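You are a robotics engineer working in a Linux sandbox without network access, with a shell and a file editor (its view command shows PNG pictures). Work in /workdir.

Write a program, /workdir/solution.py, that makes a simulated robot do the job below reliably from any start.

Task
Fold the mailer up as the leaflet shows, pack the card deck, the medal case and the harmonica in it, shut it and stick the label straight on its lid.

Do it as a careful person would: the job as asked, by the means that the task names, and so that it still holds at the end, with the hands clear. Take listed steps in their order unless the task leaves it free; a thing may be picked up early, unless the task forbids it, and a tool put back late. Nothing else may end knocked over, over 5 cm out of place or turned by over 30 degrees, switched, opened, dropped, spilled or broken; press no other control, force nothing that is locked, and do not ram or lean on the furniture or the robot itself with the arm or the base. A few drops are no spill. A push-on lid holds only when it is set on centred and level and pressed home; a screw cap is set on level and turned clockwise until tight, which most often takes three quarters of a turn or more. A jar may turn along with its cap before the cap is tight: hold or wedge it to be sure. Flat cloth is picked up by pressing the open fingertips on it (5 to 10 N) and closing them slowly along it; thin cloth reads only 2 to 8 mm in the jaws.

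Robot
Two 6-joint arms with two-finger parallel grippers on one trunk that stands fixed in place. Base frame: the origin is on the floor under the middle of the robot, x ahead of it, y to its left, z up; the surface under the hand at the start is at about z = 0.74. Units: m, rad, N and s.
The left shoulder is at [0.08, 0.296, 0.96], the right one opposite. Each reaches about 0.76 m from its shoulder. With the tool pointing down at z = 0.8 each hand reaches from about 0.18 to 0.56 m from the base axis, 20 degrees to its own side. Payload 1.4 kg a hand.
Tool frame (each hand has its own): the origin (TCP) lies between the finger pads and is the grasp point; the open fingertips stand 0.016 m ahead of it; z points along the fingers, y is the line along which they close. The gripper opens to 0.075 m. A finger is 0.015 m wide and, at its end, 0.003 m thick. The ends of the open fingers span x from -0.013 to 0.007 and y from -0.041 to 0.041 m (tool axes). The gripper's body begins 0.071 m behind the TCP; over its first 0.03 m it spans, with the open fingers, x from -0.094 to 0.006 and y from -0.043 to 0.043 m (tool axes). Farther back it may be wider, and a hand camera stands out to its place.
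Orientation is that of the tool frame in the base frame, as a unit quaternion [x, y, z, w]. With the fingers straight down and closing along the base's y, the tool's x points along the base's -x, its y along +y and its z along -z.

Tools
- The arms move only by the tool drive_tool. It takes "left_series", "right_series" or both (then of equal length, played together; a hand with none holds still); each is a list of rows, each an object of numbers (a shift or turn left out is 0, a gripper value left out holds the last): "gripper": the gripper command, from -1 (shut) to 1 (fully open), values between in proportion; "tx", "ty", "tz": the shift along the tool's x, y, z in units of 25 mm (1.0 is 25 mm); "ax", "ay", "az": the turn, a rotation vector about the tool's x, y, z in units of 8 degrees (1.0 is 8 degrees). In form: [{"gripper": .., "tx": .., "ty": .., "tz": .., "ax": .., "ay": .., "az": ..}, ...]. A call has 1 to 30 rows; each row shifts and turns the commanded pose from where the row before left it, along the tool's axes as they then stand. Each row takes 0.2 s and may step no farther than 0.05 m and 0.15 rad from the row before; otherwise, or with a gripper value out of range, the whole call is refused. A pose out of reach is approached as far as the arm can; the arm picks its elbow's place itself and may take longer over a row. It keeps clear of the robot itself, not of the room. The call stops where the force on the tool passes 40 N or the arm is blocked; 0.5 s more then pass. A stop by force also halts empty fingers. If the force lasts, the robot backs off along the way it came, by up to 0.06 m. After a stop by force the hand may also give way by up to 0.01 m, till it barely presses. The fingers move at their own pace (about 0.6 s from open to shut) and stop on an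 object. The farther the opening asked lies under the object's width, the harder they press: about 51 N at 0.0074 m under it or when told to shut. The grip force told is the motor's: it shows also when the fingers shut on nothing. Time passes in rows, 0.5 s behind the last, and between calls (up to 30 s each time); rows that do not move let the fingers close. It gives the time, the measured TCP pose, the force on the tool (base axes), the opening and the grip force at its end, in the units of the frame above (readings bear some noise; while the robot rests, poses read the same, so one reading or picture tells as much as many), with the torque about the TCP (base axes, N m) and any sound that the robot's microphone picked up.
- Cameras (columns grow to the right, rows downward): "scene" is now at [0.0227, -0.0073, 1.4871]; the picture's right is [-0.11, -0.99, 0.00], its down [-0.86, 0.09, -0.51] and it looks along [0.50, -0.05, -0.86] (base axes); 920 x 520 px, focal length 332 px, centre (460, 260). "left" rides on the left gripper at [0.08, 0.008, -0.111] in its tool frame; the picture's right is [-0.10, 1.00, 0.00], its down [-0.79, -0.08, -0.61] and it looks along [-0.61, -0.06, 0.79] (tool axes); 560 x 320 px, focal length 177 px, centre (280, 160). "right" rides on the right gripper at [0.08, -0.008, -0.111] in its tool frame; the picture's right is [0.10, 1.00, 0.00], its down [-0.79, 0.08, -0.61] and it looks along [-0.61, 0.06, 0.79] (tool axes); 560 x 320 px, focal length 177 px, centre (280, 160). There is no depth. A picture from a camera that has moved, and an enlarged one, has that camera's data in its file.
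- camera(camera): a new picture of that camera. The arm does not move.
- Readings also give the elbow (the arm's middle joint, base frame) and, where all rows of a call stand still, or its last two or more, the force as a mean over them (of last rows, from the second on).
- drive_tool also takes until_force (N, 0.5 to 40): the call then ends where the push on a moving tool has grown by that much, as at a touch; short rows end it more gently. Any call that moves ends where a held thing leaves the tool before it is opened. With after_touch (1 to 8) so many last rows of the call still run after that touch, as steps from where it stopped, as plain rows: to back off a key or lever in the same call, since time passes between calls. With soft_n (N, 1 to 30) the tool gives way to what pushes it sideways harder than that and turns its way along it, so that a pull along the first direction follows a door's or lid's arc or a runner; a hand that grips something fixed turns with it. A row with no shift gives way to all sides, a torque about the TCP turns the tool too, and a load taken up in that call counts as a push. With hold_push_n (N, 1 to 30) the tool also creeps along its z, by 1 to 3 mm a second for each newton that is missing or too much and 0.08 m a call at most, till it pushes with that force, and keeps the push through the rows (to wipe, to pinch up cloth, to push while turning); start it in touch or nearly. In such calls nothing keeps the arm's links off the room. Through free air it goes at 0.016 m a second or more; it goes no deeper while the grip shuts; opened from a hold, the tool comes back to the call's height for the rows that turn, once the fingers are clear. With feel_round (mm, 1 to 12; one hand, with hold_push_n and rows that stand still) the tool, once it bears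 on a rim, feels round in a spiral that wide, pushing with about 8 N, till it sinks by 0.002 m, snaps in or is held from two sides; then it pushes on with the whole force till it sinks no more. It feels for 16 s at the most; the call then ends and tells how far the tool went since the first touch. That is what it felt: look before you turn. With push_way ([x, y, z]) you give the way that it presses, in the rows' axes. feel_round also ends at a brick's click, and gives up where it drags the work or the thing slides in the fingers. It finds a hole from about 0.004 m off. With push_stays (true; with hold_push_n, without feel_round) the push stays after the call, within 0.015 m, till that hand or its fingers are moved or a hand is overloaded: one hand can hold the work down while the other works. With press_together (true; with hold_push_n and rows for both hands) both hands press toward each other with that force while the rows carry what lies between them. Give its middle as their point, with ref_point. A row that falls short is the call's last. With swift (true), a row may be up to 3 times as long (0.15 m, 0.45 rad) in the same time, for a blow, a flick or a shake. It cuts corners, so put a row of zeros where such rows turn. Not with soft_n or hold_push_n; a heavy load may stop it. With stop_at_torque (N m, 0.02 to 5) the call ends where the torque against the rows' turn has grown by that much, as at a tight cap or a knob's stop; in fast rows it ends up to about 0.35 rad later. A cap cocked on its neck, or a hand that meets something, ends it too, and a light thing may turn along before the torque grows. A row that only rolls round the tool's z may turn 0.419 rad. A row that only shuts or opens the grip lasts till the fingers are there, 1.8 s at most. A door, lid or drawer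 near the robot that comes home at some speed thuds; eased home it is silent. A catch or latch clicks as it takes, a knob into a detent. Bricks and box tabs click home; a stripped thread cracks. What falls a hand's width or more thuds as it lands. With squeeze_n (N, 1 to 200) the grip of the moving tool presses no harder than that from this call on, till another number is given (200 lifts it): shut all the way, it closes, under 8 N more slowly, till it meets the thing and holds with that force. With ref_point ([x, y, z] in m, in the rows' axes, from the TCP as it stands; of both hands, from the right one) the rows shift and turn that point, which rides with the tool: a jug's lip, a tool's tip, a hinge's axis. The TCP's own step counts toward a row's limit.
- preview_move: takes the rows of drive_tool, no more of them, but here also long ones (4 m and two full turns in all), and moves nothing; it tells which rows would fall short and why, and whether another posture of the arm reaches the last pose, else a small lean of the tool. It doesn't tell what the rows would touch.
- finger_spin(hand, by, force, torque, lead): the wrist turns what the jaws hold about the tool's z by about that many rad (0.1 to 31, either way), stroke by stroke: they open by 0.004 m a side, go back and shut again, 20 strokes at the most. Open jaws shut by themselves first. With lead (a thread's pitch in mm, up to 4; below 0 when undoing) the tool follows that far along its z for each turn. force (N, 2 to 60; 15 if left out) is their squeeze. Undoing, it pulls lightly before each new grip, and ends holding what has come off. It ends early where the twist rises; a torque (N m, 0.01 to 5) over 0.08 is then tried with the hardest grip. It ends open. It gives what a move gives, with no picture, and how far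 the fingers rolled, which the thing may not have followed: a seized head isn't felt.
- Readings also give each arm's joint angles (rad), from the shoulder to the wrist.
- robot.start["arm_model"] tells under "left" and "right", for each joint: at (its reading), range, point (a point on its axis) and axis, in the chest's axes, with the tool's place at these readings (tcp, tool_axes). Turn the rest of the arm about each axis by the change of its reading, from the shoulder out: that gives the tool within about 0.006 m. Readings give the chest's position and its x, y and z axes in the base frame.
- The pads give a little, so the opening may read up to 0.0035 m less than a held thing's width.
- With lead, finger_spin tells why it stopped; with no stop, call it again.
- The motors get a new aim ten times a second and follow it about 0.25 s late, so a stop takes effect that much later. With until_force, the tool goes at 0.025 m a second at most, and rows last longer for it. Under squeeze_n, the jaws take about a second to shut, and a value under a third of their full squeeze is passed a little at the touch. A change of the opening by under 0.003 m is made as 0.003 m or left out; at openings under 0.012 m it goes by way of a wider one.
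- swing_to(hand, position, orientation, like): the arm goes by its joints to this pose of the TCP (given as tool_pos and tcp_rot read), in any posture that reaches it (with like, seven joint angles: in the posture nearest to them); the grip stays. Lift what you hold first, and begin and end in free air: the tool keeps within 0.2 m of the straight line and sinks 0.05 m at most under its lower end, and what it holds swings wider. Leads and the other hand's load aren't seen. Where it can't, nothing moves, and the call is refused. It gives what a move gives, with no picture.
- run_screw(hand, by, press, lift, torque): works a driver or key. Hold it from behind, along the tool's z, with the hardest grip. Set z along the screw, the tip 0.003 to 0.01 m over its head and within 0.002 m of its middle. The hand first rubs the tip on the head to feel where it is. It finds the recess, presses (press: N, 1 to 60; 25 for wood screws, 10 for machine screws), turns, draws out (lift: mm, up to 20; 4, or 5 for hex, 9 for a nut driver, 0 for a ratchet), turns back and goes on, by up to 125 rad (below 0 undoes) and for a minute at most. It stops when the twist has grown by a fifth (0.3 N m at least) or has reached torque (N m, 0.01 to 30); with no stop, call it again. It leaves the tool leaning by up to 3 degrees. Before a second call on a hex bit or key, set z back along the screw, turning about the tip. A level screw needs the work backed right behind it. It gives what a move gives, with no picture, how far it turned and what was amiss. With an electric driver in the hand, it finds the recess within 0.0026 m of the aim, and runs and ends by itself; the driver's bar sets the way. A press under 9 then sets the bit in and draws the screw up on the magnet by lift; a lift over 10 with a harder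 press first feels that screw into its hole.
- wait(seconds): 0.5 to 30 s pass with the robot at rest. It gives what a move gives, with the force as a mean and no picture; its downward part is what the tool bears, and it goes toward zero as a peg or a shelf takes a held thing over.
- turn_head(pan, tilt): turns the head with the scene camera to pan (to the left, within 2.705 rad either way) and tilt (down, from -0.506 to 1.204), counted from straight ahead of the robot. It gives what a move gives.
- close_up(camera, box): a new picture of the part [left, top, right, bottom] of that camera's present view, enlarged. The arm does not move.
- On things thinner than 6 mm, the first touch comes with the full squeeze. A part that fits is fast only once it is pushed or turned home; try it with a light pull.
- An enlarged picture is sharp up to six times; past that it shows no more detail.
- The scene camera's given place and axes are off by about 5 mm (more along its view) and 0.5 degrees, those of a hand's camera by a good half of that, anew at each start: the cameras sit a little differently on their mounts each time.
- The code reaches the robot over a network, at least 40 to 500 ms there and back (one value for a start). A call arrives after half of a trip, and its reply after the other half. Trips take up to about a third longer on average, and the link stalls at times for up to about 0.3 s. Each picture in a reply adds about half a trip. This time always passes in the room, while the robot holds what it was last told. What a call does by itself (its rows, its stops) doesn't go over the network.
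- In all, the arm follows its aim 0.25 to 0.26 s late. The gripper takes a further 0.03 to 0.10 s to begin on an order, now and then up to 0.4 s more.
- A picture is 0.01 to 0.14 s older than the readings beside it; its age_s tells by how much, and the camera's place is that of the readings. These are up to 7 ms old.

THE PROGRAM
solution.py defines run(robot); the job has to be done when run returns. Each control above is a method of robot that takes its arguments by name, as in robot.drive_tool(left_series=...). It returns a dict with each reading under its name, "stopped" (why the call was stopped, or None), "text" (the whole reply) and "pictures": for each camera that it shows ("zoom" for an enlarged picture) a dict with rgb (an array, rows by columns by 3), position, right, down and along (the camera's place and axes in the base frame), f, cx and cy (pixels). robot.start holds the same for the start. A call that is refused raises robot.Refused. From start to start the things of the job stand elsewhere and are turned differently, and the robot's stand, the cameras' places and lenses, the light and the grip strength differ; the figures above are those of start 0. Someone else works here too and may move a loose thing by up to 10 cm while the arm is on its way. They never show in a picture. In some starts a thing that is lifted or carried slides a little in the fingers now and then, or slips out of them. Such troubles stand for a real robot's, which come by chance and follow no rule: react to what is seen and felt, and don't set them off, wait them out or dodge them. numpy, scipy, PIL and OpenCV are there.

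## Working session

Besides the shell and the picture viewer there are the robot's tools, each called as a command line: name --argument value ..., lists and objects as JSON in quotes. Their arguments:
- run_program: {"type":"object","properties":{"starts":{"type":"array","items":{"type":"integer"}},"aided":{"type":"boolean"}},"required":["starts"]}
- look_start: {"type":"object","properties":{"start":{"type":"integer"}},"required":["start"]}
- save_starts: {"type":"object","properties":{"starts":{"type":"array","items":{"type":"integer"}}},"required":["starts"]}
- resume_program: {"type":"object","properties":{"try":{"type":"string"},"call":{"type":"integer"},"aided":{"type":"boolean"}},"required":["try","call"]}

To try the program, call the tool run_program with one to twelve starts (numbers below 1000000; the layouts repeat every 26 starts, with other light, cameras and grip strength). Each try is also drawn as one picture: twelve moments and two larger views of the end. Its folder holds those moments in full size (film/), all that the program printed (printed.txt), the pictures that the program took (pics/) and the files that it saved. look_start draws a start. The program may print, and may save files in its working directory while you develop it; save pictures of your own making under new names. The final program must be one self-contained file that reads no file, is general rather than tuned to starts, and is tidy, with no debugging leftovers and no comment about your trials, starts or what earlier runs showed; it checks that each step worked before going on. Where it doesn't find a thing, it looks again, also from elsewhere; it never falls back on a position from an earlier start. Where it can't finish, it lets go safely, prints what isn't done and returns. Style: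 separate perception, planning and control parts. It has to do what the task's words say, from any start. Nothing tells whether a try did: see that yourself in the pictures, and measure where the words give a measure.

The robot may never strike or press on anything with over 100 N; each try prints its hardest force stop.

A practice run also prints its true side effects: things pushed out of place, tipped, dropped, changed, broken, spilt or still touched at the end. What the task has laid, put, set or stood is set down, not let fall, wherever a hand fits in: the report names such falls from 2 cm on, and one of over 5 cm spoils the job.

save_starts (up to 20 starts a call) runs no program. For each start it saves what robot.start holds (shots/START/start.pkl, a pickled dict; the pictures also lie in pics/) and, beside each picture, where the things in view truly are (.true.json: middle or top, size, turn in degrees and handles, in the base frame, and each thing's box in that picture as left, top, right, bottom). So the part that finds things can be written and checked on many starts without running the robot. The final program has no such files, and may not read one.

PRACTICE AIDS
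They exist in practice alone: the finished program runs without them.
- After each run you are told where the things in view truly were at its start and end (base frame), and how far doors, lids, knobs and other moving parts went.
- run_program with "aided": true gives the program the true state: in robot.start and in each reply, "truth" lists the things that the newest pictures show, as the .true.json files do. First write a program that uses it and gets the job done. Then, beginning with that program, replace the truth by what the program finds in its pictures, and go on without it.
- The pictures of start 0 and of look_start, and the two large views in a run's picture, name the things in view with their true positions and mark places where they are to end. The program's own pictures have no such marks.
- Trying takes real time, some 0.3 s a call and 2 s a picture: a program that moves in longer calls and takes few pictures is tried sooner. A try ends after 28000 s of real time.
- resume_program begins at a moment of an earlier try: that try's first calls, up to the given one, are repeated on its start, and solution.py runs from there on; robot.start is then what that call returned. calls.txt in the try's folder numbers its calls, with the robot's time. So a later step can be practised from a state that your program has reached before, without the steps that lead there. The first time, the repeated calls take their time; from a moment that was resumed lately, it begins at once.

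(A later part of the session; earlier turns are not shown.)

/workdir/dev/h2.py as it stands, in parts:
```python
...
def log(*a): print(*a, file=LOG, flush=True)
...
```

run_program --starts '[12,2,5,7,1,16]' --aided true

```text
start 12: the program ran to its end; ended at 1420 s after 533 calls; force stops 1, the hardest at 40 N; side effects: none; picture: runs/077_start12/film.png
truly, at the start (base frame, m): mailer middle [0.41, 0.033, 0.741], turned -87.0 degrees; card deck middle [0.47, 0.441, 0.748], turned -139.0 degrees; mailer inside top [0.414, 0.033, 0.743], turned -87.0 degrees; medal case middle [0.597, 0.334, 0.748], turned -174.0 degrees; harmonica middle [0.296, -0.266, 0.748], turned -151.0 degrees; label middle [0.524, -0.319, 0.815], turned -88.0 degrees; mailer left front ear middle [0.31, 0.15, 0.741], turned to -0.0 degrees (shut 90.0, open 0.0); mailer left wall top middle [0.402, 0.208, 0.741], turned to 0.0 degrees (shut 90.0, open 0.0); mailer left inner wall middle [0.4, 0.247, 0.741], turned to 0.0 degrees (shut 90.0, open 0.0); mailer left outer wall middle [0.403, 0.168, 0.741], turned to -0.0 degrees (shut 90.0, open 0.0); mailer right front ear middle [0.321, -0.093, 0.741], turned to -0.0 degrees (shut 90.0, open 0.0); mailer front wall middle [0.315, 0.029, 0.741], turned to -0.0 degrees (shut 90.0, open 0.0); mailer left back ear middle [0.498, 0.159, 0.741], turned to 0.0 degrees (shut 90.0, open 0.0); mailer right outer wall middle [0.416, -0.102, 0.741], turned to -0.0 degrees (shut 90.0, open 0.0); mailer right wall top middle [0.418, -0.142, 0.741], turned to 0.0 degrees (shut 90.0, open 0.0); mailer back wall middle [0.505, 0.037, 0.741], turned to -0.0 degrees (shut 90.0, open 0.0)
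truly, at the end (base frame, m): mailer middle [0.309, -0.051, 0.742], turned -98.0 degrees; card deck middle [0.305, -0.047, 0.752], turned 171.0 degrees; mailer inside top [0.313, -0.052, 0.743], turned -98.0 degrees; medal case middle [0.308, -0.048, 0.768], turned 172.0 degrees; harmonica middle [0.311, -0.052, 0.785], turned -99.0 degrees; label middle [0.524, -0.319, 0.815], turned -88.0 degrees; mailer right lid wing middle [0.318, -0.16, 0.864], turned to 44.6 degrees (shut 90.0, open 0.0); mailer right wall top middle [0.297, -0.146, 0.814], turned to 93.9 degrees (shut 90.0, open 0.0); mailer right outer wall middle [0.296, -0.149, 0.778], turned to 89.7 degrees (shut 90.0, open 0.0); mailer right front ear middle [0.264, -0.141, 0.777], turned to 89.5 degrees (shut 90.0, open 0.0); mailer right inner wall middle [0.297, -0.142, 0.778], turned to 85.5 degrees (shut 90.0, open 0.0); mailer tuck flap middle [0.303, -0.051, 0.916], turned to 88.5 degrees (shut 90.0, open 0.0); mailer lid middle [0.351, -0.057, 0.87], turned to 15.5 degrees (shut 90.0, open 0.0); mailer left lid wing middle [0.346, 0.051, 0.864], turned to 45.3 degrees (shut 90.0, open 0.0); mailer left wall top middle [0.322, 0.043, 0.814], turned to 94.9 degrees (shut 90.0, open 0.0); mailer front wall middle [0.251, -0.044, 0.778], turned to 89.9 degrees (shut 90.0, open 0.0)
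truly, parts that move: mailer left front ear turns from 90 (shut) to 0 (open) degrees: -0 at the start, -7.5 to 147.4 on the way, 89.5 at the end; mailer left wall top turns from 90 (shut) to 0 (open) degrees: 0 at the start, 0 to 99.4 on the way, 94.9 at the end; mailer left inner wall turns from 90 (shut) to 0 (open) degrees: 0 at the start, 0 to 104.9 on the way, 84.6 at the end; mailer left outer wall turns from 90 (shut) to 0 (open) degrees: -0 at the start, -0 to 90.3 on the way, 89.7 at the end; mailer right front ear turns from 90 (shut) to 0 (open) degrees: -0 at the start, -7.5 to 144.1 on the way, 89.5 at the end; mailer front wall turns from 90 (shut) to 0 (open) degrees: -0 at the start, -0 to 138.7 on the way, 89.9 at the end; mailer left back ear turns from 90 (shut) to 0 (open) degrees: 0 at the start, -16.2 to 140.3 on the way, 89.5 at the end; mailer right outer wall turns from 90 (shut) to 0 (open) degrees: -0 at the start, -0.2 to 90.3 on the way, 89.7 at the end
GAVE UP 9 a move was stopped: stopped in row 28 (right hand): the force on the tool passed its limit at 40 N (the readings are from after the stop); the commanded pose is now the measured one

start 2: the program ran to its end; ended at 1267 s after 465 calls; force stops 0; side effects: none; picture: runs/077_start2/film.png
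truly, at the start (base frame, m): mailer middle [0.372, -0.077, 0.741], turned -68.0 degrees; card deck middle [0.372, 0.319, 0.748], turned 80.0 degrees; mailer inside top [0.376, -0.075, 0.743], turned -68.0 degrees; medal case middle [0.555, 0.195, 0.748], turned -4.0 degrees; harmonica middle [0.336, -0.371, 0.748], turned -158.0 degrees; label middle [0.564, -0.47, 0.815], turned -71.0 degrees; mailer left wall top middle [0.306, 0.085, 0.741], turned to 0.0 degrees (shut 90.0, open 0.0); mailer right front ear middle [0.331, -0.225, 0.741], turned to -0.0 degrees (shut 90.0, open 0.0); mailer left inner wall middle [0.291, 0.121, 0.741], turned to 0.0 degrees (shut 90.0, open 0.0); mailer left outer wall middle [0.321, 0.048, 0.741], turned to -0.0 degrees (shut 90.0, open 0.0); mailer right outer wall middle [0.424, -0.202, 0.741], turned to -0.0 degrees (shut 90.0, open 0.0); mailer left back ear middle [0.413, 0.071, 0.741], turned to 0.0 degrees (shut 90.0, open 0.0); mailer front wall middle [0.284, -0.113, 0.741], turned to -0.0 degrees (shut 90.0, open 0.0); mailer right wall top middle [0.439, -0.238, 0.741], turned to 0.0 degrees (shut 90.0, open 0.0); mailer left front ear middle [0.239, 0.0, 0.741], turned to -0.0 degrees (shut 90.0, open 0.0); mailer right inner wall middle [0.454, -0.275, 0.741], turned to 0.0 degrees (shut 90.0, open 0.0)
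truly, at the end (base frame, m): mailer middle [0.436, -0.018, 0.741], turned -83.0 degrees; medal case middle [0.423, -0.017, 0.768], turned 6.0 degrees; harmonica middle [0.428, -0.021, 0.785], turned -85.0 degrees; label middle [0.564, -0.47, 0.815], turned -71.0 degrees; mailer right front ear middle [0.416, -0.116, 0.776], turned to 89.5 degrees (shut 90.0, open 0.0); mailer right wall top middle [0.448, -0.112, 0.815], turned to 81.9 degrees (shut 90.0, open 0.0); mailer right lid wing middle [0.442, -0.105, 0.808], turned to 88.9 degrees (shut 90.0, open 0.0); mailer right outer wall middle [0.448, -0.115, 0.778], turned to 89.7 degrees (shut 90.0, open 0.0); mailer tuck flap middle [0.36, -0.027, 0.833], turned to 55.4 degrees (shut 90.0, open 0.0); mailer left wall top middle [0.424, 0.077, 0.814], turned to 91.6 degrees (shut 90.0, open 0.0); mailer right inner wall middle [0.447, -0.108, 0.78], turned to 97.5 degrees (shut 90.0, open 0.0); mailer left front ear middle [0.393, 0.073, 0.776], turned to 89.5 degrees (shut 90.0, open 0.0); mailer left lid wing middle [0.42, 0.069, 0.808], turned to 88.6 degrees (shut 90.0, open 0.0); mailer left outer wall middle [0.424, 0.08, 0.778], turned to 89.6 degrees (shut 90.0, open 0.0); mailer left inner wall middle [0.425, 0.073, 0.778], turned to 88.2 degrees (shut 90.0, open 0.0); mailer front wall middle [0.378, -0.025, 0.778], turned to 91.0 degrees (shut 90.0, open 0.0)
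truly, parts that move: mailer left wall top turns from 90 (shut) to 0 (open) degrees: 0 at the start, 0 to 99.2 on the way, 91.6 at the end; mailer right front ear turns from 90 (shut) to 0 (open) degrees: -0 at the start, -8.9 to 143.5 on the way, 89.5 at the end; mailer left inner wall turns from 90 (shut) to 0 (open) degrees: 0 at the start, 0 to 109.4 on the way, 88.2 at the end; mailer left outer wall turns from 90 (shut) to 0 (open) degrees: -0 at the start, -0 to 90.3 on the way, 89.6 at the end; mailer right outer wall turns from 90 (shut) to 0 (open) degrees: -0 at the start, -0.2 to 90.3 on the way, 89.7 at the end; mailer left back ear turns from 90 (shut) to 0 (open) degrees: 0 at the start, -13.9 to 139.4 on the way, 89.5 at the end; mailer front wall turns from 90 (shut) to 0 (open) degrees: -0 at the start, -0 to 139.4 on the way, 91 at the end; mailer right wall top turns from 90 (shut) to 0 (open) degrees: 0 at the start, -0.1 to 82.2 on the way, 81.9 at the end
GAVE UP 9 the left hand does not get there

start 5: the program ran to its end; ended at 1314 s after 463 calls; force stops 0; side effects: none; picture: runs/077_start5/film.png
truly, at the start (base frame, m): mailer middle [0.394, -0.143, 0.741], turned -57.0 degrees; card deck middle [0.334, 0.297, 0.748], turned 21.0 degrees; mailer inside top [0.397, -0.141, 0.743], turned -57.0 degrees; medal case middle [0.5, 0.208, 0.748], turned -28.0 degrees; harmonica middle [0.305, -0.477, 0.748], turned 169.0 degrees; label middle [0.611, -0.356, 0.815], turned -108.0 degrees; mailer left inner wall middle [0.278, 0.037, 0.741], turned to 0.0 degrees (shut 90.0, open 0.0); mailer left wall top middle [0.3, 0.004, 0.741], turned to 0.0 degrees (shut 90.0, open 0.0); mailer front wall middle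 [0.313, -0.194, 0.741], turned to -0.0 degrees (shut 90.0, open 0.0); mailer left outer wall middle [0.321, -0.029, 0.741], turned to -0.0 degrees (shut 90.0, open 0.0); mailer right front ear middle [0.38, -0.296, 0.741], turned to -0.0 degrees (shut 90.0, open 0.0); mailer left back ear middle [0.408, 0.01, 0.741], turned to 0.0 degrees (shut 90.0, open 0.0); mailer left front ear middle [0.249, -0.092, 0.741], turned to -0.0 degrees (shut 90.0, open 0.0); mailer right outer wall middle [0.466, -0.257, 0.741], turned to -0.0 degrees (shut 90.0, open 0.0); mailer right wall top middle [0.488, -0.291, 0.741], turned to 0.0 degrees (shut 90.0, open 0.0); mailer left lid wing middle [0.492, 0.055, 0.741], turned to 0.0 degrees (shut 90.0, open 0.0)
truly, at the end (base frame, m): mailer middle [0.425, -0.017, 0.741], turned -94.0 degrees; mailer inside top [0.429, -0.017, 0.743], turned -94.0 degrees; medal case middle [0.42, -0.015, 0.768], turned -5.0 degrees; harmonica middle [0.422, -0.019, 0.785], turned -94.0 degrees; label middle [0.418, -0.04, 0.814], turned -94.0 degrees; mailer right wall top middle [0.418, -0.112, 0.815], turned to 81.4 degrees (shut 90.0, open 0.0); mailer right front ear middle [0.385, -0.11, 0.777], turned to 89.5 degrees (shut 90.0, open 0.0); mailer right outer wall middle [0.418, -0.115, 0.778], turned to 89.7 degrees (shut 90.0, open 0.0); mailer right inner wall middle [0.418, -0.108, 0.78], turned to 98.0 degrees (shut 90.0, open 0.0); mailer right lid wing middle [0.42, -0.104, 0.785], turned to 89.2 degrees (shut 90.0, open 0.0); mailer left front ear middle [0.399, 0.08, 0.777], turned to 89.5 degrees (shut 90.0, open 0.0); mailer left wall top middle [0.431, 0.078, 0.814], turned to 90.6 degrees (shut 90.0, open 0.0); mailer left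 outer wall middle [0.432, 0.081, 0.778], turned to 89.6 degrees (shut 90.0, open 0.0); mailer left inner wall middle [0.431, 0.074, 0.778], turned to 88.8 degrees (shut 90.0, open 0.0); mailer left lid wing middle [0.432, 0.07, 0.785], turned to 89.2 degrees (shut 90.0, open 0.0); mailer front wall middle [0.365, -0.013, 0.778], turned to 89.3 degrees (shut 90.0, open 0.0)
truly, parts that move: mailer left inner wall turns from 90 (shut) to 0 (open) degrees: 0 at the start, -0.1 to 106.3 on the way, 88.8 at the end; mailer left wall top turns from 90 (shut) to 0 (open) degrees: 0 at the start, -0.4 to 99.5 on the way, 90.6 at the end; mailer front wall turns from 90 (shut) to 0 (open) degrees: -0 at the start, -0 to 137.8 on the way, 89.3 at the end; mailer left outer wall turns from 90 (shut) to 0 (open) degrees: -0 at the start, -0 to 90.3 on the way, 89.6 at the end; mailer right front ear turns from 90 (shut) to 0 (open) degrees: -0 at the start, -5.7 to 143.2 on the way, 89.5 at the end; mailer left back ear turns from 90 (shut) to 0 (open) degrees: 0 at the start, -11.5 to 138.6 on the way, 89.5 at the end; mailer left front ear turns from 90 (shut) to 0 (open) degrees: -0 at the start, -5.7 to 146.3 on the way, 89.5 at the end; mailer right outer wall turns from 90 (shut) to 0 (open) degrees: -0 at the start, -0.2 to 90.3 on the way, 89.7 at the end
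DONE 11

start 7: the program ran to its end; ended at 820 s after 323 calls; force stops 0; side effects: none; picture: runs/077_start7/film.png
truly, at the start (base frame, m): mailer middle [0.374, -0.013, 0.741], turned 56.0 degrees; card deck middle [0.389, 0.436, 0.748], turned 118.0 degrees; mailer inside top [0.371, -0.011, 0.743], turned 56.0 degrees; medal case middle [0.513, 0.29, 0.748], turned -82.0 degrees; harmonica middle [0.362, -0.405, 0.748], turned -129.0 degrees; label middle [0.452, -0.471, 0.815], turned -80.0 degrees; mailer left outer wall middle [0.298, -0.124, 0.741], turned to -0.0 degrees (shut 90.0, open 0.0); mailer left wall top middle [0.275, -0.157, 0.741], turned to 0.0 degrees (shut 90.0, open 0.0); mailer left inner wall middle [0.253, -0.189, 0.741], turned to 0.0 degrees (shut 90.0, open 0.0); mailer left front ear middle [0.383, -0.166, 0.741], turned to -0.0 degrees (shut 90.0, open 0.0); mailer left back ear middle [0.228, -0.06, 0.741], turned to 0.0 degrees (shut 90.0, open 0.0); mailer front wall middle [0.453, -0.067, 0.741], turned to 0.0 degrees (shut 90.0, open 0.0); mailer back wall middle [0.295, 0.041, 0.741], turned to -0.0 degrees (shut 90.0, open 0.0); mailer left lid wing middle [0.153, 0.0, 0.741], turned to 0.0 degrees (shut 90.0, open 0.0); mailer right lid wing middle [0.283, 0.189, 0.741], turned to 0.0 degrees (shut 90.0, open 0.0); mailer lid middle [0.218, 0.094, 0.741], turned to -0.0 degrees (shut 90.0, open 0.0)
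truly, at the end (base frame, m): mailer middle [0.341, -0.293, 0.749], turned -13.0 degrees; card deck middle [0.389, 0.436, 0.748], turned 118.0 degrees; mailer inside top [0.342, -0.289, 0.75], turned -13.0 degrees; medal case middle [0.52, 0.367, 0.748], turned -173.0 degrees; harmonica middle [0.362, -0.406, 0.748], turned -129.0 degrees; label middle [0.452, -0.471, 0.815], turned -80.0 degrees; mailer left front ear middle [0.209, -0.325, 0.792], turned to 1.3 degrees (shut 90.0, open 0.0); mailer front wall middle [0.327, -0.352, 0.793], turned to 78.5 degrees (shut 90.0, open 0.0); mailer left outer wall middle [0.209, -0.263, 0.749], turned to -0.2 degrees (shut 90.0, open 0.0); mailer left wall top middle [0.17, -0.254, 0.749], turned to -0.3 degrees (shut 90.0, open 0.0); mailer left back ear middle [0.242, -0.18, 0.761], turned to 1.2 degrees (shut 90.0, open 0.0); mailer left lid wing middle [0.265, -0.112, 0.822], turned to 1.0 degrees (shut 90.0, open 0.0); mailer back wall middle [0.361, -0.205, 0.761], turned to 39.7 degrees (shut 90.0, open 0.0); mailer right front ear middle [0.446, -0.38, 0.792], turned to -1.0 degrees (shut 90.0, open 0.0); mailer lid middle [0.376, -0.136, 0.822], turned to 13.5 degrees (shut 90.0, open 0.0); mailer tuck flap middle [0.385, -0.099, 0.896], turned to 46.8 degrees (shut 90.0, open 0.0)
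truly, parts that move: mailer left outer wall turns from 90 (shut) to 0 (open) degrees: -0 at the start, -1.9 to 0.4 on the way, -0.2 at the end; mailer left wall top turns from 90 (shut) to 0 (open) degrees: 0 at the start, -0.3 to 0 on the way, -0.3 at the end; mailer left inner wall turns from 90 (shut) to 0 (open) degrees: 0 at the start, -0.2 to 0 on the way, -0.2 at the end; mailer left front ear turns from 90 (shut) to 0 (open) degrees: -0 at the start, -3 to 1.6 on the way, 1.3 at the end; mailer left back ear turns from 90 (shut) to 0 (open) degrees: 0 at the start, -13.9 to 1.3 on the way, 1.2 at the end; mailer front wall turns from 90 (shut) to 0 (open) degrees: 0 at the start, 0 to 136 on the way, 78.5 at the end; mailer back wall turns from 90 (shut) to 0 (open) degrees: -0 at the start, -0 to 142.7 on the way, 39.7 at the end; mailer left lid wing turns from 90 (shut) to 0 (open) degrees: 0 at the start, 0 to 4.1 on the way, 1 at the end
GAVE UP 6 a finger does not get under the card

start 1: the program ran to its end; ended at 1442 s after 465 calls; force stops 0; side effects: none; picture: runs/077_start1/film.png
truly, at the start (base frame, m): mailer middle [0.406, -0.023, 0.741], turned -50.0 degrees; card deck middle [0.523, 0.402, 0.748], turned -108.0 degrees; mailer inside top [0.409, -0.02, 0.743], turned -50.0 degrees; medal case middle [0.637, 0.278, 0.748], turned 101.0 degrees; harmonica middle [0.353, -0.29, 0.748], turned -45.0 degrees; label middle [0.459, -0.364, 0.815], turned -73.0 degrees; mailer right front ear middle [0.412, -0.176, 0.741], turned to -0.0 degrees (shut 90.0, open 0.0); mailer front wall middle [0.333, -0.084, 0.741], turned to 0.0 degrees (shut 90.0, open 0.0); mailer right outer wall middle [0.493, -0.127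, 0.741], turned to -0.0 degrees (shut 90.0, open 0.0); mailer right wall top middle [0.518, -0.157, 0.741], turned to 0.0 degrees (shut 90.0, open 0.0); label feeder middle [0.495, -0.353, 0.777], turned -73.0 degrees; mailer right inner wall middle [0.543, -0.187, 0.741], turned to 0.0 degrees (shut 90.0, open 0.0); mailer left front ear middle [0.256, 0.01, 0.741], turned to -0.0 degrees (shut 90.0, open 0.0); mailer right back ear middle [0.556, -0.056, 0.741], turned to 0.0 degrees (shut 90.0, open 0.0); mailer back wall middle [0.48, 0.038, 0.741], turned to -0.0 degrees (shut 90.0, open 0.0); mailer left outer wall middle [0.32, 0.081, 0.741], turned to -0.0 degrees (shut 90.0, open 0.0)
truly, at the end (base frame, m): mailer middle [0.335, 0.039, 0.742], turned -110.0 degrees; card deck middle [0.331, 0.04, 0.752], turned 158.0 degrees; mailer inside top [0.339, 0.037, 0.743], turned -110.0 degrees; medal case middle [0.334, 0.038, 0.768], turned 159.0 degrees; harmonica middle [0.333, 0.031, 0.785], turned 69.0 degrees; label middle [0.459, -0.364, 0.815], turned -73.0 degrees; mailer left lid wing middle [0.396, 0.135, 0.861], turned to 25.1 degrees (shut 90.0, open 0.0); mailer left wall top middle [0.368, 0.128, 0.814], turned to 93.9 degrees (shut 90.0, open 0.0); mailer left outer wall middle [0.369, 0.131, 0.778], turned to 89.6 degrees (shut 90.0, open 0.0); mailer left inner wall middle [0.367, 0.124, 0.778], turned to 85.6 degrees (shut 90.0, open 0.0); mailer tuck flap middle [0.313, 0.047, 0.917], turned to 67.0 degrees (shut 90.0, open 0.0); label feeder middle [0.495, -0.353, 0.777], turned -73.0 degrees; mailer right lid wing middle [0.317, -0.073, 0.861], turned to 29.4 degrees (shut 90.0, open 0.0); mailer front wall middle [0.28, 0.059, 0.778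], turned to 90.3 degrees (shut 90.0, open 0.0); mailer lid middle [0.367, 0.027, 0.866], turned to 25.0 degrees (shut 90.0, open 0.0); mailer right wall top middle [0.302, -0.05, 0.814], turned to 94.9 degrees (shut 90.0, open 0.0)
truly, parts that move: mailer right front ear turns from 90 (shut) to 0 (open) degrees: -0 at the start, -10.9 to 143.2 on the way, 89.5 at the end; mailer front wall turns from 90 (shut) to 0 (open) degrees: 0 at the start, 0 to 140.3 on the way, 90.3 at the end; mailer right outer wall turns from 90 (shut) to 0 (open) degrees: -0 at the start, -0.2 to 90.3 on the way, 89.7 at the end; mailer right wall top turns from 90 (shut) to 0 (open) degrees: 0 at the start, -0.1 to 95.1 on the way, 94.9 at the end; mailer right inner wall turns from 90 (shut) to 0 (open) degrees: 0 at the start, -0.1 to 119 on the way, 85.4 at the end; mailer left front ear turns from 90 (shut) to 0 (open) degrees: -0 at the start, -10.9 to 148.8 on the way, 89.5 at the end; mailer right back ear turns from 90 (shut) to 0 (open) degrees: 0 at the start, -14.7 to 139.2 on the way, 89.5 at the end; mailer back wall turns from 90 (shut) to 0 (open) degrees: -0 at the start, -0 to 143.1 on the way, 90.4 at the end
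GAVE UP 9 the right hand has no clear way

start 16: the program ran to its end; ended at 731 s after 295 calls; force stops 0; side effects: none; picture: runs/077_start16/film.png
truly, at the start (base frame, m): mailer middle [0.419, -0.098, 0.741], turned 19.0 degrees; card deck middle [0.498, 0.299, 0.748], turned 123.0 degrees; mailer inside top [0.418, -0.094, 0.743], turned 19.0 degrees; medal case middle [0.372, 0.259, 0.748], turned -137.0 degrees; harmonica middle [0.256, -0.374, 0.748], turned -60.0 degrees; label middle [0.348, -0.394, 0.815], turned -72.0 degrees; mailer left front ear middle [0.334, -0.226, 0.741], turned to -0.0 degrees (shut 90.0, open 0.0); mailer left outer wall middle [0.291, -0.141, 0.741], turned to -0.0 degrees (shut 90.0, open 0.0); mailer left wall top middle [0.253, -0.154, 0.741], turned to 0.0 degrees (shut 90.0, open 0.0); mailer front wall middle [0.449, -0.188, 0.741], turned to 0.0 degrees (shut 90.0, open 0.0); mailer left inner wall middle [0.216, -0.167, 0.741], turned to 0.0 degrees (shut 90.0, open 0.0); label feeder middle [0.384, -0.382, 0.777], turned -72.0 degrees; mailer left lid wing middle [0.25, 0.045, 0.741], turned to 0.0 degrees (shut 90.0, open 0.0); mailer lid middle [0.358, 0.082, 0.741], turned to -0.0 degrees (shut 90.0, open 0.0); mailer left back ear middle [0.274, -0.048, 0.741], turned to 0.0 degrees (shut 90.0, open 0.0); mailer tuck flap middle [0.329, 0.167, 0.741], turned to -0.0 degrees (shut 90.0, open 0.0)
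truly, at the end (base frame, m): mailer middle [0.348, -0.12, 0.741], turned -23.0 degrees; card deck middle [0.501, 0.325, 0.748], turned -175.0 degrees; mailer inside top [0.35, -0.117, 0.743], turned -23.0 degrees; medal case middle [0.339, 0.324, 0.748], turned -132.0 degrees; harmonica middle [0.256, -0.374, 0.748], turned -60.0 degrees; label middle [0.348, -0.394, 0.815], turned -72.0 degrees; label feeder middle [0.384, -0.382, 0.777], turned -72.0 degrees; mailer front wall middle [0.322, -0.181, 0.777], turned to 79.5 degrees (shut 90.0, open 0.0); mailer left front ear middle [0.21, -0.133, 0.776], turned to -0.9 degrees (shut 90.0, open 0.0); mailer right front ear middle [0.434, -0.229, 0.776], turned to -0.9 degrees (shut 90.0, open 0.0); mailer left lid wing middle [0.278, 0.007, 0.868], turned to 1.2 degrees (shut 90.0, open 0.0); mailer left outer wall middle [0.224, -0.068, 0.742], turned to 0.0 degrees (shut 90.0, open 0.0); mailer lid middle [0.383, -0.037, 0.868], turned to -10.2 degrees (shut 90.0, open 0.0); mailer right outer wall middle [0.472, -0.173, 0.741], turned to -0.0 degrees (shut 90.0, open 0.0); mailer back wall middle [0.373, -0.061, 0.778], turned to 80.6 degrees (shut 90.0, open 0.0); mailer tuck flap middle [0.395, -0.01, 0.953], turned to 0.1 degrees (shut 90.0, open 0.0)
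truly, parts that move: mailer left front ear turns from 90 (shut) to 0 (open) degrees: -0 at the start, -6.8 to -0 on the way, -0.9 at the end; mailer left outer wall turns from 90 (shut) to 0 (open) degrees: -0 at the start, -0 to 0.5 on the way, 0 at the end; mailer left wall top turns from 90 (shut) to 0 (open) degrees: 0 at the start, -0.1 to 0 on the way, -0.1 at the end; mailer front wall turns from 90 (shut) to 0 (open) degrees: 0 at the start, 0 to 138.4 on the way, 79.5 at the end; mailer left inner wall turns from 90 (shut) to 0 (open) degrees: 0 at the start, 0 to 0 on the way, -0 at the end; mailer left lid wing turns from 90 (shut) to 0 (open) degrees: 0 at the start, 0 to 4.5 on the way, 1.2 at the end; mailer lid turns from 90 (shut) to 0 (open) degrees: -0 at the start, -24.5 to 14.4 on the way, -10.2 at the end; mailer left back ear turns from 90 (shut) to 0 (open) degrees: 0 at the start, -13.6 to 0 on the way, -1.3 at the end
GAVE UP 6 the left hand does not get there
```

```bash
cd /workdir; ls -ld --time-style=full-iso runs/07[6-9]*/ | cut -c30-; grep -H "SETBACK\|GAVE\|FAILED\|CHECKPOINT [0-9]* " runs/07[6-9]*/log.txt | sed 's/runs.//; s/.log.txt//' | cut -c1-150
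```

```text
 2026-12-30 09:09:09.913040746 +0000 runs/076_start3/
 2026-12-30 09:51:59.853134675 +0000 runs/077_start1/
 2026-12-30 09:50:49.941132120 +0000 runs/077_start12/
 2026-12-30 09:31:26.793089608 +0000 runs/077_start16/
 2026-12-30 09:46:54.193123503 +0000 runs/077_start2/
 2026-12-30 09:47:56.145125768 +0000 runs/077_start5/
 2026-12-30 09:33:34.117094261 +0000 runs/077_start7/
076_start3:CHECKPOINT 8 314 pics 11 t 876 cpu 12
076_start3:CHECKPOINT 9 396 pics 24 t 1062 cpu 22
076_start3:CHECKPOINT 10 452 pics 33 t 1237 cpu 31
076_start3:CHECKPOINT 11 470 pics 36 t 1285 cpu 32
076_start3:CHECKPOINT 12 480 pics 37 t 1328 cpu 33
077_start1:CHECKPOINT 3 48 pics 24 t 110 cpu 11
077_start1:CHECKPOINT 4 73 pics 32 t 171 cpu 19
077_start1:CHECKPOINT 5 90 pics 36 t 212 cpu 22
077_start1:CHECKPOINT 6 156 pics 46 t 446 cpu 35
077_start1:  SETBACK 236 the right side does not lock < <module> fold_side
077_start1:CHECKPOINT 7 263 pics 70 t 794 cpu 57
077_start1:CHECKPOINT 8 322 pics 83 t 989 cpu 69
077_start1:CHECKPOINT 9 368 pics 88 t 1121 cpu 74
077_start1:  SETBACK 409 the mailer does not lie as it should < shut_lid lower_lid look
077_start1:  SETBACK 420 the right hand does not get there < pinch tr travel glide send
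077_start1:  SETBACK 422 the right hand does not get there < stand_back let_go send
077_start1:  SETBACK 435 the right hand has no clear way < shut_lid bend_wings pinch tr travel
077_start1:  SETBACK 436 the left hand does not get there < stand_back let_go send
077_start1:  SETBACK 446 the right hand has no clear way < shut_lid bend_wings pinch tr travel
077_start1:  SETBACK 447 the left hand does not get there < stand_back let_go send
077_start1:  SETBACK 457 the right hand has no clear way < shut_lid bend_wings pinch tr travel
077_start1:GAVE UP 9 the right hand has no clear way
077_start1:  SETBACK 458 the left hand does not get there < stand_back let_go send
077_start12:CHECKPOINT 3 49 pics 24 t 103 cpu 11
077_start12:CHECKPOINT 4 78 pics 31 t 160 cpu 18
077_start12:CHECKPOINT 5 123 pics 39 t 271 cpu 25
077_start12:CHECKPOINT 6 189 pics 49 t 484 cpu 37
077_start12:CHECKPOINT 7 257 pics 64 t 686 cpu 50
077_start12:CHECKPOINT 8 315 pics 77 t 858 cpu 62
077_start12:  SETBACK 354 a move was stopped: stopped in row 4 (right hand): the held thing left the tool; the commanded pose is now the measured one 
077_start12:  SETBACK 371 a move was stopped: stopped in row 11 (right hand): the held thing left the tool; the commanded pose is now the measured one
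077_start12:CHECKPOINT 9 395 pics 96 t 1034 cpu 75
077_start12:  SETBACK 445 a move was stopped: stopped in row 7 (right hand): the held thing left the tool; the commanded pose is now the measured one 
077_start12:  SETBACK 465 the right hand does not get there < bend_wings let_go send
077_start12:  SETBACK 482 the right hand does not get there < shut_lid lower_lid send
077_start12:  SETBACK 498 the right hand does not get there < shut_lid lower_lid send
077_start12:  SETBACK 500 the right hand does not get there < stand_back let_go send
077_start12:  SETBACK 524 a move was stopped: stopped in row 28 (right hand): the force on the tool passed its limit at 40 N (the readings are from af
077_start12:GAVE UP 9 a move was stopped: stopped in row 28 (right hand): the force on the tool passed its limit at 40 N (the readings are from after 
077_start16:CHECKPOINT 3 48 pics 24 t 90 cpu 12
077_start16:CHECKPOINT 4 76 pics 31 t 137 cpu 19
077_start16:CHECKPOINT 5 120 pics 39 t 234 cpu 26
077_start16:CHECKPOINT 6 186 pics 49 t 437 cpu 38
077_start16:  SETBACK 190 the jaws have missed the card < fold_side hold_box_at pinch
077_start16:  SETBACK 209 the left hand does not get there < pinch tr travel glide send
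077_start16:  SETBACK 210 the left hand does not get there < stand_back let_go send
077_start16:  SETBACK 221 the left hand does not get there < pinch tr travel glide send
077_start16:  SETBACK 252 the jaws have missed the card < fold_side hold_box_at pinch
077_start16:  SETBACK 287 the left hand does not get there < pinch tr travel glide send
077_start16:GAVE UP 6 the left hand does not get there
077_start16:  SETBACK 288 the left hand does not get there < stand_back let_go send
077_start2:CHECKPOINT 3 49 pics 24 t 103 cpu 11
077_start2:CHECKPOINT 4 77 pics 31 t 156 cpu 19
077_start2:CHECKPOINT 5 107 pics 37 t 227 cpu 24
077_start2:CHECKPOINT 6 173 pics 47 t 445 cpu 36
077_start2:CHECKPOINT 7 240 pics 62 t 647 cpu 50
077_start2:CHECKPOINT 8 290 pics 73 t 808 cpu 60
077_start2:CHECKPOINT 9 337 pics 78 t 929 cpu 66
077_start2:  SETBACK 410 the left hand does not get there < tuck_in send
077_start2:  SETBACK 421 the left hand does not get there < tuck_in send
077_start2:  SETBACK 433 the left hand does not get there < tuck_in send
077_start2:  SETBACK 445 the left hand does not get there < tuck_in send
077_start2:  SETBACK 457 the left hand does not get there < tuck_in send
077_start2:GAVE UP 9 the left hand does not get there
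077_start5:CHECKPOINT 3 47 pics 24 t 100 cpu 11
077_start5:CHECKPOINT 4 67 pics 31 t 138 cpu 19
077_start5:CHECKPOINT 5 97 pics 37 t 211 cpu 23
077_start5:CHECKPOINT 6 171 pics 49 t 448 cpu 37
077_start5:  SETBACK 174 the left hand does not get there < pinch tr travel glide send
077_start5:  SETBACK 184 the left hand does not get there < pinch tr travel glide send
077_start5:  SETBACK 195 the left hand does not get there < hold_box_at pinch send
077_start5:CHECKPOINT 7 268 pics 76 t 735 cpu 63
077_start5:CHECKPOINT 8 319 pics 87 t 903 cpu 74
077_start5:CHECKPOINT 9 375 pics 93 t 1039 cpu 80
077_start5:CHECKPOINT 10 430 pics 102 t 1221 cpu 89
077_start5:CHECKPOINT 11 448 pics 105 t 1270 cpu 90
077_start5:CHECKPOINT 12 458 pics 106 t 1314 cpu 91
077_start7:CHECKPOINT 3 48 pics 24 t 95 cpu 11
077_start7:CHECKPOINT 4 65 pics 30 t 128 cpu 19
077_start7:CHECKPOINT 5 134 pics 42 t 302 cpu 29
077_start7:CHECKPOINT 6 200 pics 52 t 516 cpu 42
077_start7:  SETBACK 204 the jaws have missed the card < fold_side hold_box_at pinch
077_start7:  SETBACK 225 the jaws have missed the card < fold_side hold_box_at pinch
077_start7:  SETBACK 262 the left hand does not get there < pinch tr travel glide send
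077_start7:  SETBACK 285 the left hand does not get there < pinch tr travel glide send
077_start7:  SETBACK 316 a finger does not get under the card < fold_side fold_long_walls fold_wall_over fold_wall_over go_under
077_start7:GAVE UP 6 a finger does not get under the card
```

```bash
cd /workdir && cat > dev/lg <<'E'
#!/bin/bash
# dev/lg run_start from to
sed -n "/$2/,/${3:-ZZZZ}/p" runs/0$1/log.txt | cut -c1-${4:-170}
E
chmod +x dev/lg; dev/lg 76_start3 "== 9" ; ls runs/076_start3/film | tail -4; cat dev/sheet.py
```

```text
== 9 shut the lid
   401 pinch l at(-133 61 145) miss(1 1 1) F(1 0 -1) w2
   401 pinch r at(131 71 145) miss(1 2 0) F(0 -0 1) w2
   402 bend_wings l at(-132 61 144) miss(0 1 2) F(0 0 -3) w2
   402 bend_wings r at(131 70 144) miss(1 3 2) F(1 -0 -2) w2
   404 bend_wings l at(-117 29 145) miss(1 1 1) F(0 0 -3) w2
   406 bend_wings r at(122 33 144) miss(-1 2 2) F(0 -1 -2) w2
   407 let_go l at(-142 -1 174) miss(-1 -0 -0) F(-1 -2 2) w24
   407 let_go r at(151 6 174) miss(1 0 -1) F(1 -1 1) w24
  LOOK 410 0.422 -0.000 -90.4 e+7,-4,-0.4 w0.18 LID=2 LFE=85(90) LBE=82(90) LLW=53(50) RFE=86(90) RLW=43(41) RWT=91(80) RIW=88(99)
   413 pinch l at(-56 -59 60) miss(1 0 1) F(1 1 -2) w3
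   414 bend_tuck l at(-57 -60 58) miss(2 1 3) F(1 0 -11) w3
   417 pinch r at(55 60 235) miss(-0 1 0) F(-0 0 0) w2
   418 bend_tuck r at(56 75 175) miss(-1 2 2) F(-1 2 -2) w2
   420 bend_tuck r at(57 38 211) miss(-2 -0 3) F(1 -3 -0) w2
   421 let_go r at(85 4 234) miss(0 0 0) F(1 -2 1) w24
   422 let_go l at(-90 -60 95) miss(-0 0 0) F(-1 -0 2) w30
  LOOK 424 0.422 -0.002 -90.4 e+7,-6,-0.4 w0.20 LID=-8(-9) TF=67(65) LFE=85(90) LBE=82(90)
   432 lower_lid l at(-83 -27 86) miss(-0 3 -0) F(2 1 -1) w45
   432 lower_lid r at(83 -29 82) miss(-0 4 3) F(-2 1 -0) w44
   434 lower_lid l at(-127 -9 147) miss(-0 -0 0) F(-1 -1 -0) w45
   434 lower_lid r at(128 -9 147) miss(0 1 -0) F(1 -1 0) w44
  LOOK 437 0.427 -0.000 -88.9 e+7,-4,+0.1 w0.04 LID=35 TF=67(67) LFE=85(90) LLW=88(88) LIW=87(90) RFE=82(90) RLW=86(88) RWT=91(80)
   440 tuck_in l at(-98 -51 73) miss(2 1 3) F(1 0 -10) w0
   444 tuck_in r at(1 -6 108) miss(-1 -10 -3) F(-0 -1 -3) w70
   445 tuck_in l at(-135 -51 94) miss(-1 1 1) F(-2 -1 2) w0
   446 tuck_in r at(6 -21 68) miss(-6 -1 7) F(0 -1 -5) w70
   448 release r at(26 -22 103) miss(1 0 -1) F(0 -0 1) w70
   449 let_go r at(53 -23 145) miss(-0 1 1) F(1 -1 2) w75
  LOOK 452 0.426 0.000 -88.5 e+5,-5,-0.5 w0.05 LID=87 TF=87 LFE=85(90) RFE=82(90) ROW=93(90) RWT=91(80) RIW=88(99)
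CHECKPOINT 10 452 pics 33 t 1237 cpu 31
== 10 stick the label on
  label_on_lid 452 (False, {'centre': [0.351, -0.479, 0.815], 'yaw': -103.0, 'tilt': 0, 'foot_top_z': [0.814, 0.816]})
  plan_label  (-15, -1) 52 36 (0.43 0.00 -88.49)
  plan_pokes  left m25
   457 take_label r at(470 -107 85) miss(0 -3 -2) F(-0 -1 0) w0
   458 take_label r at(466 -125 163) miss(-0 -0 -0) F(-1 -1 1) w0
   461 stick_label r at(19 -31 86) miss(1 -0 -0) F(-0 1 0) w0
   464 press l at(8 27 70) miss(2 1 4) F(1 0 -6) w0
   465 stick_label r at(20 -67 123) miss(0 0 2) F(-0 -0 1) w12
   466 release l at(-25 33 90) miss(-0 0 2) F(-1 -0 1) w0
   467 let_go l at(-65 42 120) miss(-0 -1 -2) F(-0 0 1) w15
  label_on_lid 469 ('[ 3.4 -7. ] -2.5', {'centre': [0.413, -0.02, 0.814], 'yaw': -90.0, 'tilt': 2, 'foot_top_z': [0.812, 0.816]})
CHECKPOINT 11 470 pics 36 t 1285 cpu 32
== 11 press the label down
  label_on_lid 470 ('[ 3.9 -7.1] -2.5', {'centre': [0.413, -0.02, 0.814], 'yaw': -90.0, 'tilt': 2, 'foot_top_z': [0.812, 0.816]})
  plan_pokes  right m34
   478 press_label r at(47 -44 85) miss(-1 -0 0) F(-0 0 -0) w0
   479 release r at(52 -48 124) miss(-1 1 1) F(0 -0 2) w0
CHECKPOINT 12 480 pics 37 t 1328 cpu 33
08_892s.png
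09_973s.png
10_1194s.png
11_1328s.png
import sys,glob,cv2,numpy as np,os
def last(): return sorted(glob.glob('/workdir/runs/*'))[-1]
if __name__=='__main__':
    a=sys.argv[1:];run=last() if a[0]=='-' else glob.glob('/workdir/runs/%03d_start%s'%(int(a[0].split('_')[0]),(a[0]+'_*').split('_')[1]))[0]
    pat=a[1];cols=int(a[2]) if len(a)>2 else 3
    f=sorted(sum([glob.glob(f'{run}/ov_{p[2:]}*.jpg' if p[:2]=='ov' else f'{run}/pics/*{p}*.png') for p in pat.split(',')],[]));f=[x for x in f if not os.path.basename(x).startswith('000')] or f
    if len(a)>3: f=eval('f['+a[3]+']') if ':' in a[3] else [f[int(i)] for i in a[3].split(',')]
    w=(int(a[4]) if len(a)>4 else 1680)//cols;h=int(w*.568);ims=[]
    for x in f:
        im=cv2.resize(cv2.imread(x),(w,h),interpolation=cv2.INTER_AREA);im=im if 'ov_' in x else (255*(im/255.)**.8).astype(np.uint8);cv2.putText(im,os.path.basename(x)[:-4],(4,16),0,.5,(0,255,255),1);ims.append(im)
    while len(ims)%cols: ims.append(ims[0]*0)
    cv2.imwrite('/workdir/dev/t.png',np.vstack([np.hstack(ims[i:i+cols]) for i in range(0,len(ims),cols)]));print(run,len(f))
```

View /workdir/runs/076_start3/film/11_1328s.png

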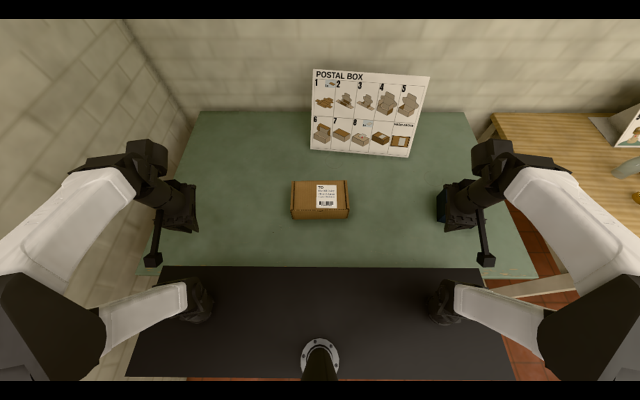

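```bash
cd /workdir && for s in 7 16 5; do echo "#### $s"; dev/lg 77_start$s "CHECKPOINT 5_back" "CHECKPOINT 6_roll" 150 | grep -v "^   *[0-9]* \(go_under\|back_off\|let_go\|release\)" | head -24; done
```

```text
#### 7
CHECKPOINT 5_back 186 pics 50 t 454 cpu 39
  plan_hold  right F19 o60 m25
   189 press r at(209 -6 -8) miss(1 6 10) F(-0 -0 -17) w60
  LOOK 199 0.418 -0.002 -38.9 e-6,-5,+0.1 w0.12 BW=123 LID=1(1)
CHECKPOINT 6 200 pics 52 t 516 cpu 42
== 6 fold the right side
   204 pinch l at(-48 -67 65) miss(-7 -1 -6) F(1 -0 -3) w0
  SETBACK 204 the jaws have missed the card < fold_side hold_box_at pinch
  LOOK 210 0.375 -0.035 -11.6 e-2,+38,+0.4 w0.30 FW=62(79) BW=132 RFE=-2(-1) RBE=5 ROW=-3 RWT=7 RIW=8
  LOOK 211 0.375 -0.040 -10.9 e-2,+34,+1.1 w0.20 FW=40(79) BW=124 RFE=-1(-1) RBE=3 ROW=-2 RWT=6 RIW=7
  LOOK 212 0.388 -0.033 -3.4 e+11,+40,+8.6 w0.12 FW=43(79) BW=128 RFE=-2(-1) RBE=-4 ROW=2 RWT=-2 RIW=-2
  LOOK 213 0.388 -0.037 1.6 e+11,+36,+13.6 w0.11 FW=43(79) BW=127 RFE=-2(-1) RBE=4 ROW=-3 RWT=-0 RIW=-0
  LOOK 214 0.383 -0.031 -0.7 e+6,+42,+11.3 w0.14 FW=49(79) BW=129 RFE=-2(-1) RBE=2 ROW=-1 RWT=1 RIW=-0
  LOOK 215 0.385 -0.033 0.1 e+8,+40,+12.1 w0.12 FW=52(79) BW=128 RFE=-2(-1) RBE=2 ROW=-2 RWT=1 RIW=-0
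  LOOK 216 0.383 -0.030 -1.5 e+6,+43,+10.5 w0.12 FW=29(79) BW=129 RFE=-2(-1) RBE=8 ROW=-0 RWT=1 RIW=-3
  LOOK 217 0.382 -0.032 -3.5 e+5,+41,+8.5 w0.13 FW=41(79) BW=129 RFE=-2(-1) RBE=-4 ROW=-2 RWT=-1 RIW=-5
  LOOK 218 0.374 -0.079 -12.2 e-3,-6,-0.2 w0.07 FW=77(79) BW=83 RFE=1(-1) RBE=-2 ROW=1 RWT=-2 RIW=-3
  LOOK 219 0.374 -0.079 -12.1 e-3,-6,-0.1 w0.05 FW=78(79) BW=83 RFE=3(-1) RBE=-1 ROW=1 RWT=-0 RIW=-2
  LOOK 220 0.373 -0.079 -12.2 e-4,-6,-0.2 w0.05 FW=78(79) BW=83 RFE=0(-1) RBE=-2 ROW=1 RWT=0 RIW=-2
   TEXT 223 left hand out of reach, approached as far as the arm can: row 13 (row 13: the arm would meet the robot's body; short by 0.02 m and 0.07 ra
   TEXT 224 stops so far: 1
   TEXT 224 stopped (left hand): the arm was blocked (hand on the robot's body); the commanded pose is now the measured one
   STOP 224 stopped (left hand): the arm was blocked (hand on the robot's body); the commanded pose is now the measured one
   REFUSED 224 swing_to it found no way there; nothing moved
#### 16
CHECKPOINT 5_back 172 pics 47 t 377 cpu 36
  plan_hold  right F19 o60 m25
   175 press r at(210 -5 -2) miss(-0 5 4) F(-0 0 -18) w60
  LOOK 185 0.416 0.003 -38.2 e-4,+16,+0.8 w0.13 BW=120(120) LID=2(1)
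CHECKPOINT 6 186 pics 49 t 437 cpu 38
== 6 fold the right side
   190 pinch l at(-49 -65 67) miss(-6 -1 -7) F(1 -0 -2) w0
  SETBACK 190 the jaws have missed the card < fold_side hold_box_at pinch
  LOOK 196 0.363 -0.036 -18.7 e-10,+51,-8.7 w0.29 FW=54(81) BW=122 TF=-3(0) RFE=-2(-1) RBE=-1 ROW=1 RWT=-2 RIW=-2
  LOOK 197 0.362 -0.045 -16.9 e-11,+42,-6.9 w0.19 FW=45(81) BW=95 TF=-6(0) RFE=-3(-1) RBE=6 ROW=7 RWT=1 RIW=1
  LOOK 198 0.380 -0.030 -1.9 e+7,+57,+8.1 w0.13 FW=50(81) BW=125 RFE=-2(-1) RBE=-15 ROW=2 RWT=1 RIW=0
  LOOK 199 0.377 -0.031 -1.5 e+4,+56,+8.5 w0.11 FW=52(81) BW=126 TF=-3(0) RFE=-2(-1) RBE=-16 ROW=-1 RWT=0 RIW=0
  LOOK 200 0.380 -0.037 0.0 e+6,+50,+10.0 w0.15 FW=62(81) BW=123 TF=-3(0) RFE=-2(-1) RBE=0 ROW=-2 RWT=-0 RIW=-0
  LOOK 201 0.369 -0.033 4.5 e-4,+54,+14.5 w0.12 FW=63(81) BW=124 TF=-3(0) RFE=-2(-1) RBE=3 ROW=1 RWT=-0 RIW=-0
  LOOK 202 0.387 -0.029 0.6 e+14,+58,+10.6 w0.14 FW=50(81) BW=126 RFE=-2(-1) RBE=3 ROW=3 RWT=-6 RIW=1
  LOOK 203 0.383 -0.029 -2.3 e+10,+58,+7.7 w0.12 FW=48(81) BW=127 RFE=-2(-1) RBE=-8 ROW=-1 RWT=-8 RIW=-1
  LOOK 204 0.367 -0.072 -10.0 e-6,+15,+0.0 w0.07 FW=79(81) BW=82 RFE=2(-1) RBE=-2 ROW=-0 RWT=-2 RIW=-1
  LOOK 205 0.367 -0.072 -9.9 e-6,+15,+0.1 w0.05 FW=80(81) BW=82 RFE=-0(-1) RBE=-1 ROW=4 RWT=-2 RIW=-2
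  LOOK 206 0.367 -0.072 -9.9 e-6,+15,+0.1 w0.05 FW=80(81) BW=82 TF=-3(0) RFE=1(-1) RBE=-1 ROW=4 RWT=-3 RIW=-2
   TEXT 209 left hand out of reach, approached as far as the arm can: row 19 (row 19: the arm would meet the robot's body; short by 0.006 m and 0.017 
   REFUSED 209 swing_to it found no way there; nothing moved
  SETBACK 209 the left hand does not get there < pinch tr travel glide send
   NOWAY slack 0.73 [1.22 0.89 1.27 0.76 2.43 0.85] [1.32 0.83 1.28 0.77 2.3  1.06] 0.03
      {'body': (99.1, -35.4), 'mailer': (20.0, 41.8), 'arm': (124.5, 26.8)}
#### 5
CHECKPOINT 5_back 157 pics 47 t 385 cpu 35
  plan_hold  right F19 o60 m25
   160 press r at(211 -5 -2) miss(-1 5 4) F(-0 0 -18) w60
  LOOK 170 0.412 -0.009 -39.3 e+8,+2,+0.7 w0.11 BW=81 LID=3(1)
CHECKPOINT 6 171 pics 49 t 448 cpu 37
== 6 fold the right side
   TEXT 174 left hand out of reach, approached as far as the arm can: row 2 (row 2: the arm would meet the robot's body; short by 0.003 m and 0.0 rad)
   REFUSED 174 swing_to it found no way there; nothing moved
  SETBACK 174 the left hand does not get there < pinch tr travel glide send
   NOWAY slack 0.74 [ 1.12  0.22  2.3  -0.12  1.97  0.27] [ 1.12  0.22  2.3  -0.13  1.96  0.27] 0.03
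      {'body': (65.2, -39.7), 'mailer': (15.3, 74.7)}
      {'body': (64.6, -39.9), 'mailer': (15.2, 73.9)}
  LOOK 180 0.412 -0.008 -39.7 e+8,+2,+0.3 w0.05 FW=82 BW=74 RFE=-1(-1) RBE=0 ROW=0 RWT=-0 RIW=-0
  LOOK 181 0.412 -0.008 -39.7 e+8,+2,+0.3 w0.03 FW=82 BW=73 RFE=-1(-1) RBE=1 ROW=1 RWT=-1 RIW=-1
  LOOK 182 0.412 -0.008 -39.6 e+8,+2,+0.4 w0.05 FW=82 BW=73 RFE=-1(-1) RBE=1 ROW=0 RWT=-1 RIW=-1
   TEXT 184 left hand out of reach, approached as far as the arm can: row 29 (row 29: the arm would meet the robot's body; short by 0.003 m and 0.017 
   REFUSED 184 swing_to it found no way there; nothing moved
  SETBACK 184 the left hand does not get there < pinch tr travel glide send
   NOWAY slack 0.74 [ 1.11  0.21  2.32 -0.13  1.95  0.26] [ 1.11  0.22  2.31 -0.13  1.95  0.26] 0.03
      {'body': (64.6, -39.6), 'mailer': (12.7, 73.0)}
      {'body': (64.6, -39.5), 'mailer': (15.2, 73.9)}
  LOOK 190 0.412 -0.008 -39.7 e+8,+2,+0.3 w0.04 FW=82 BW=73 RFE=1(-1) RBE=1 ROW=1 RWT=-0 RIW=-1
  LOOK 191 0.412 -0.008 -39.7 e+8,+2,+0.3 w0.03 FW=82 BW=73 RFE=-1(-1) RBE=1 ROW=1 RWT=-0 RIW=-1
  LOOK 192 0.412 -0.008 -39.6 e+8,+2,+0.4 w0.05 FW=82 BW=73 RFE=-1(-1) RBE=1 ROW=0 RWT=-0 RIW=-1
```

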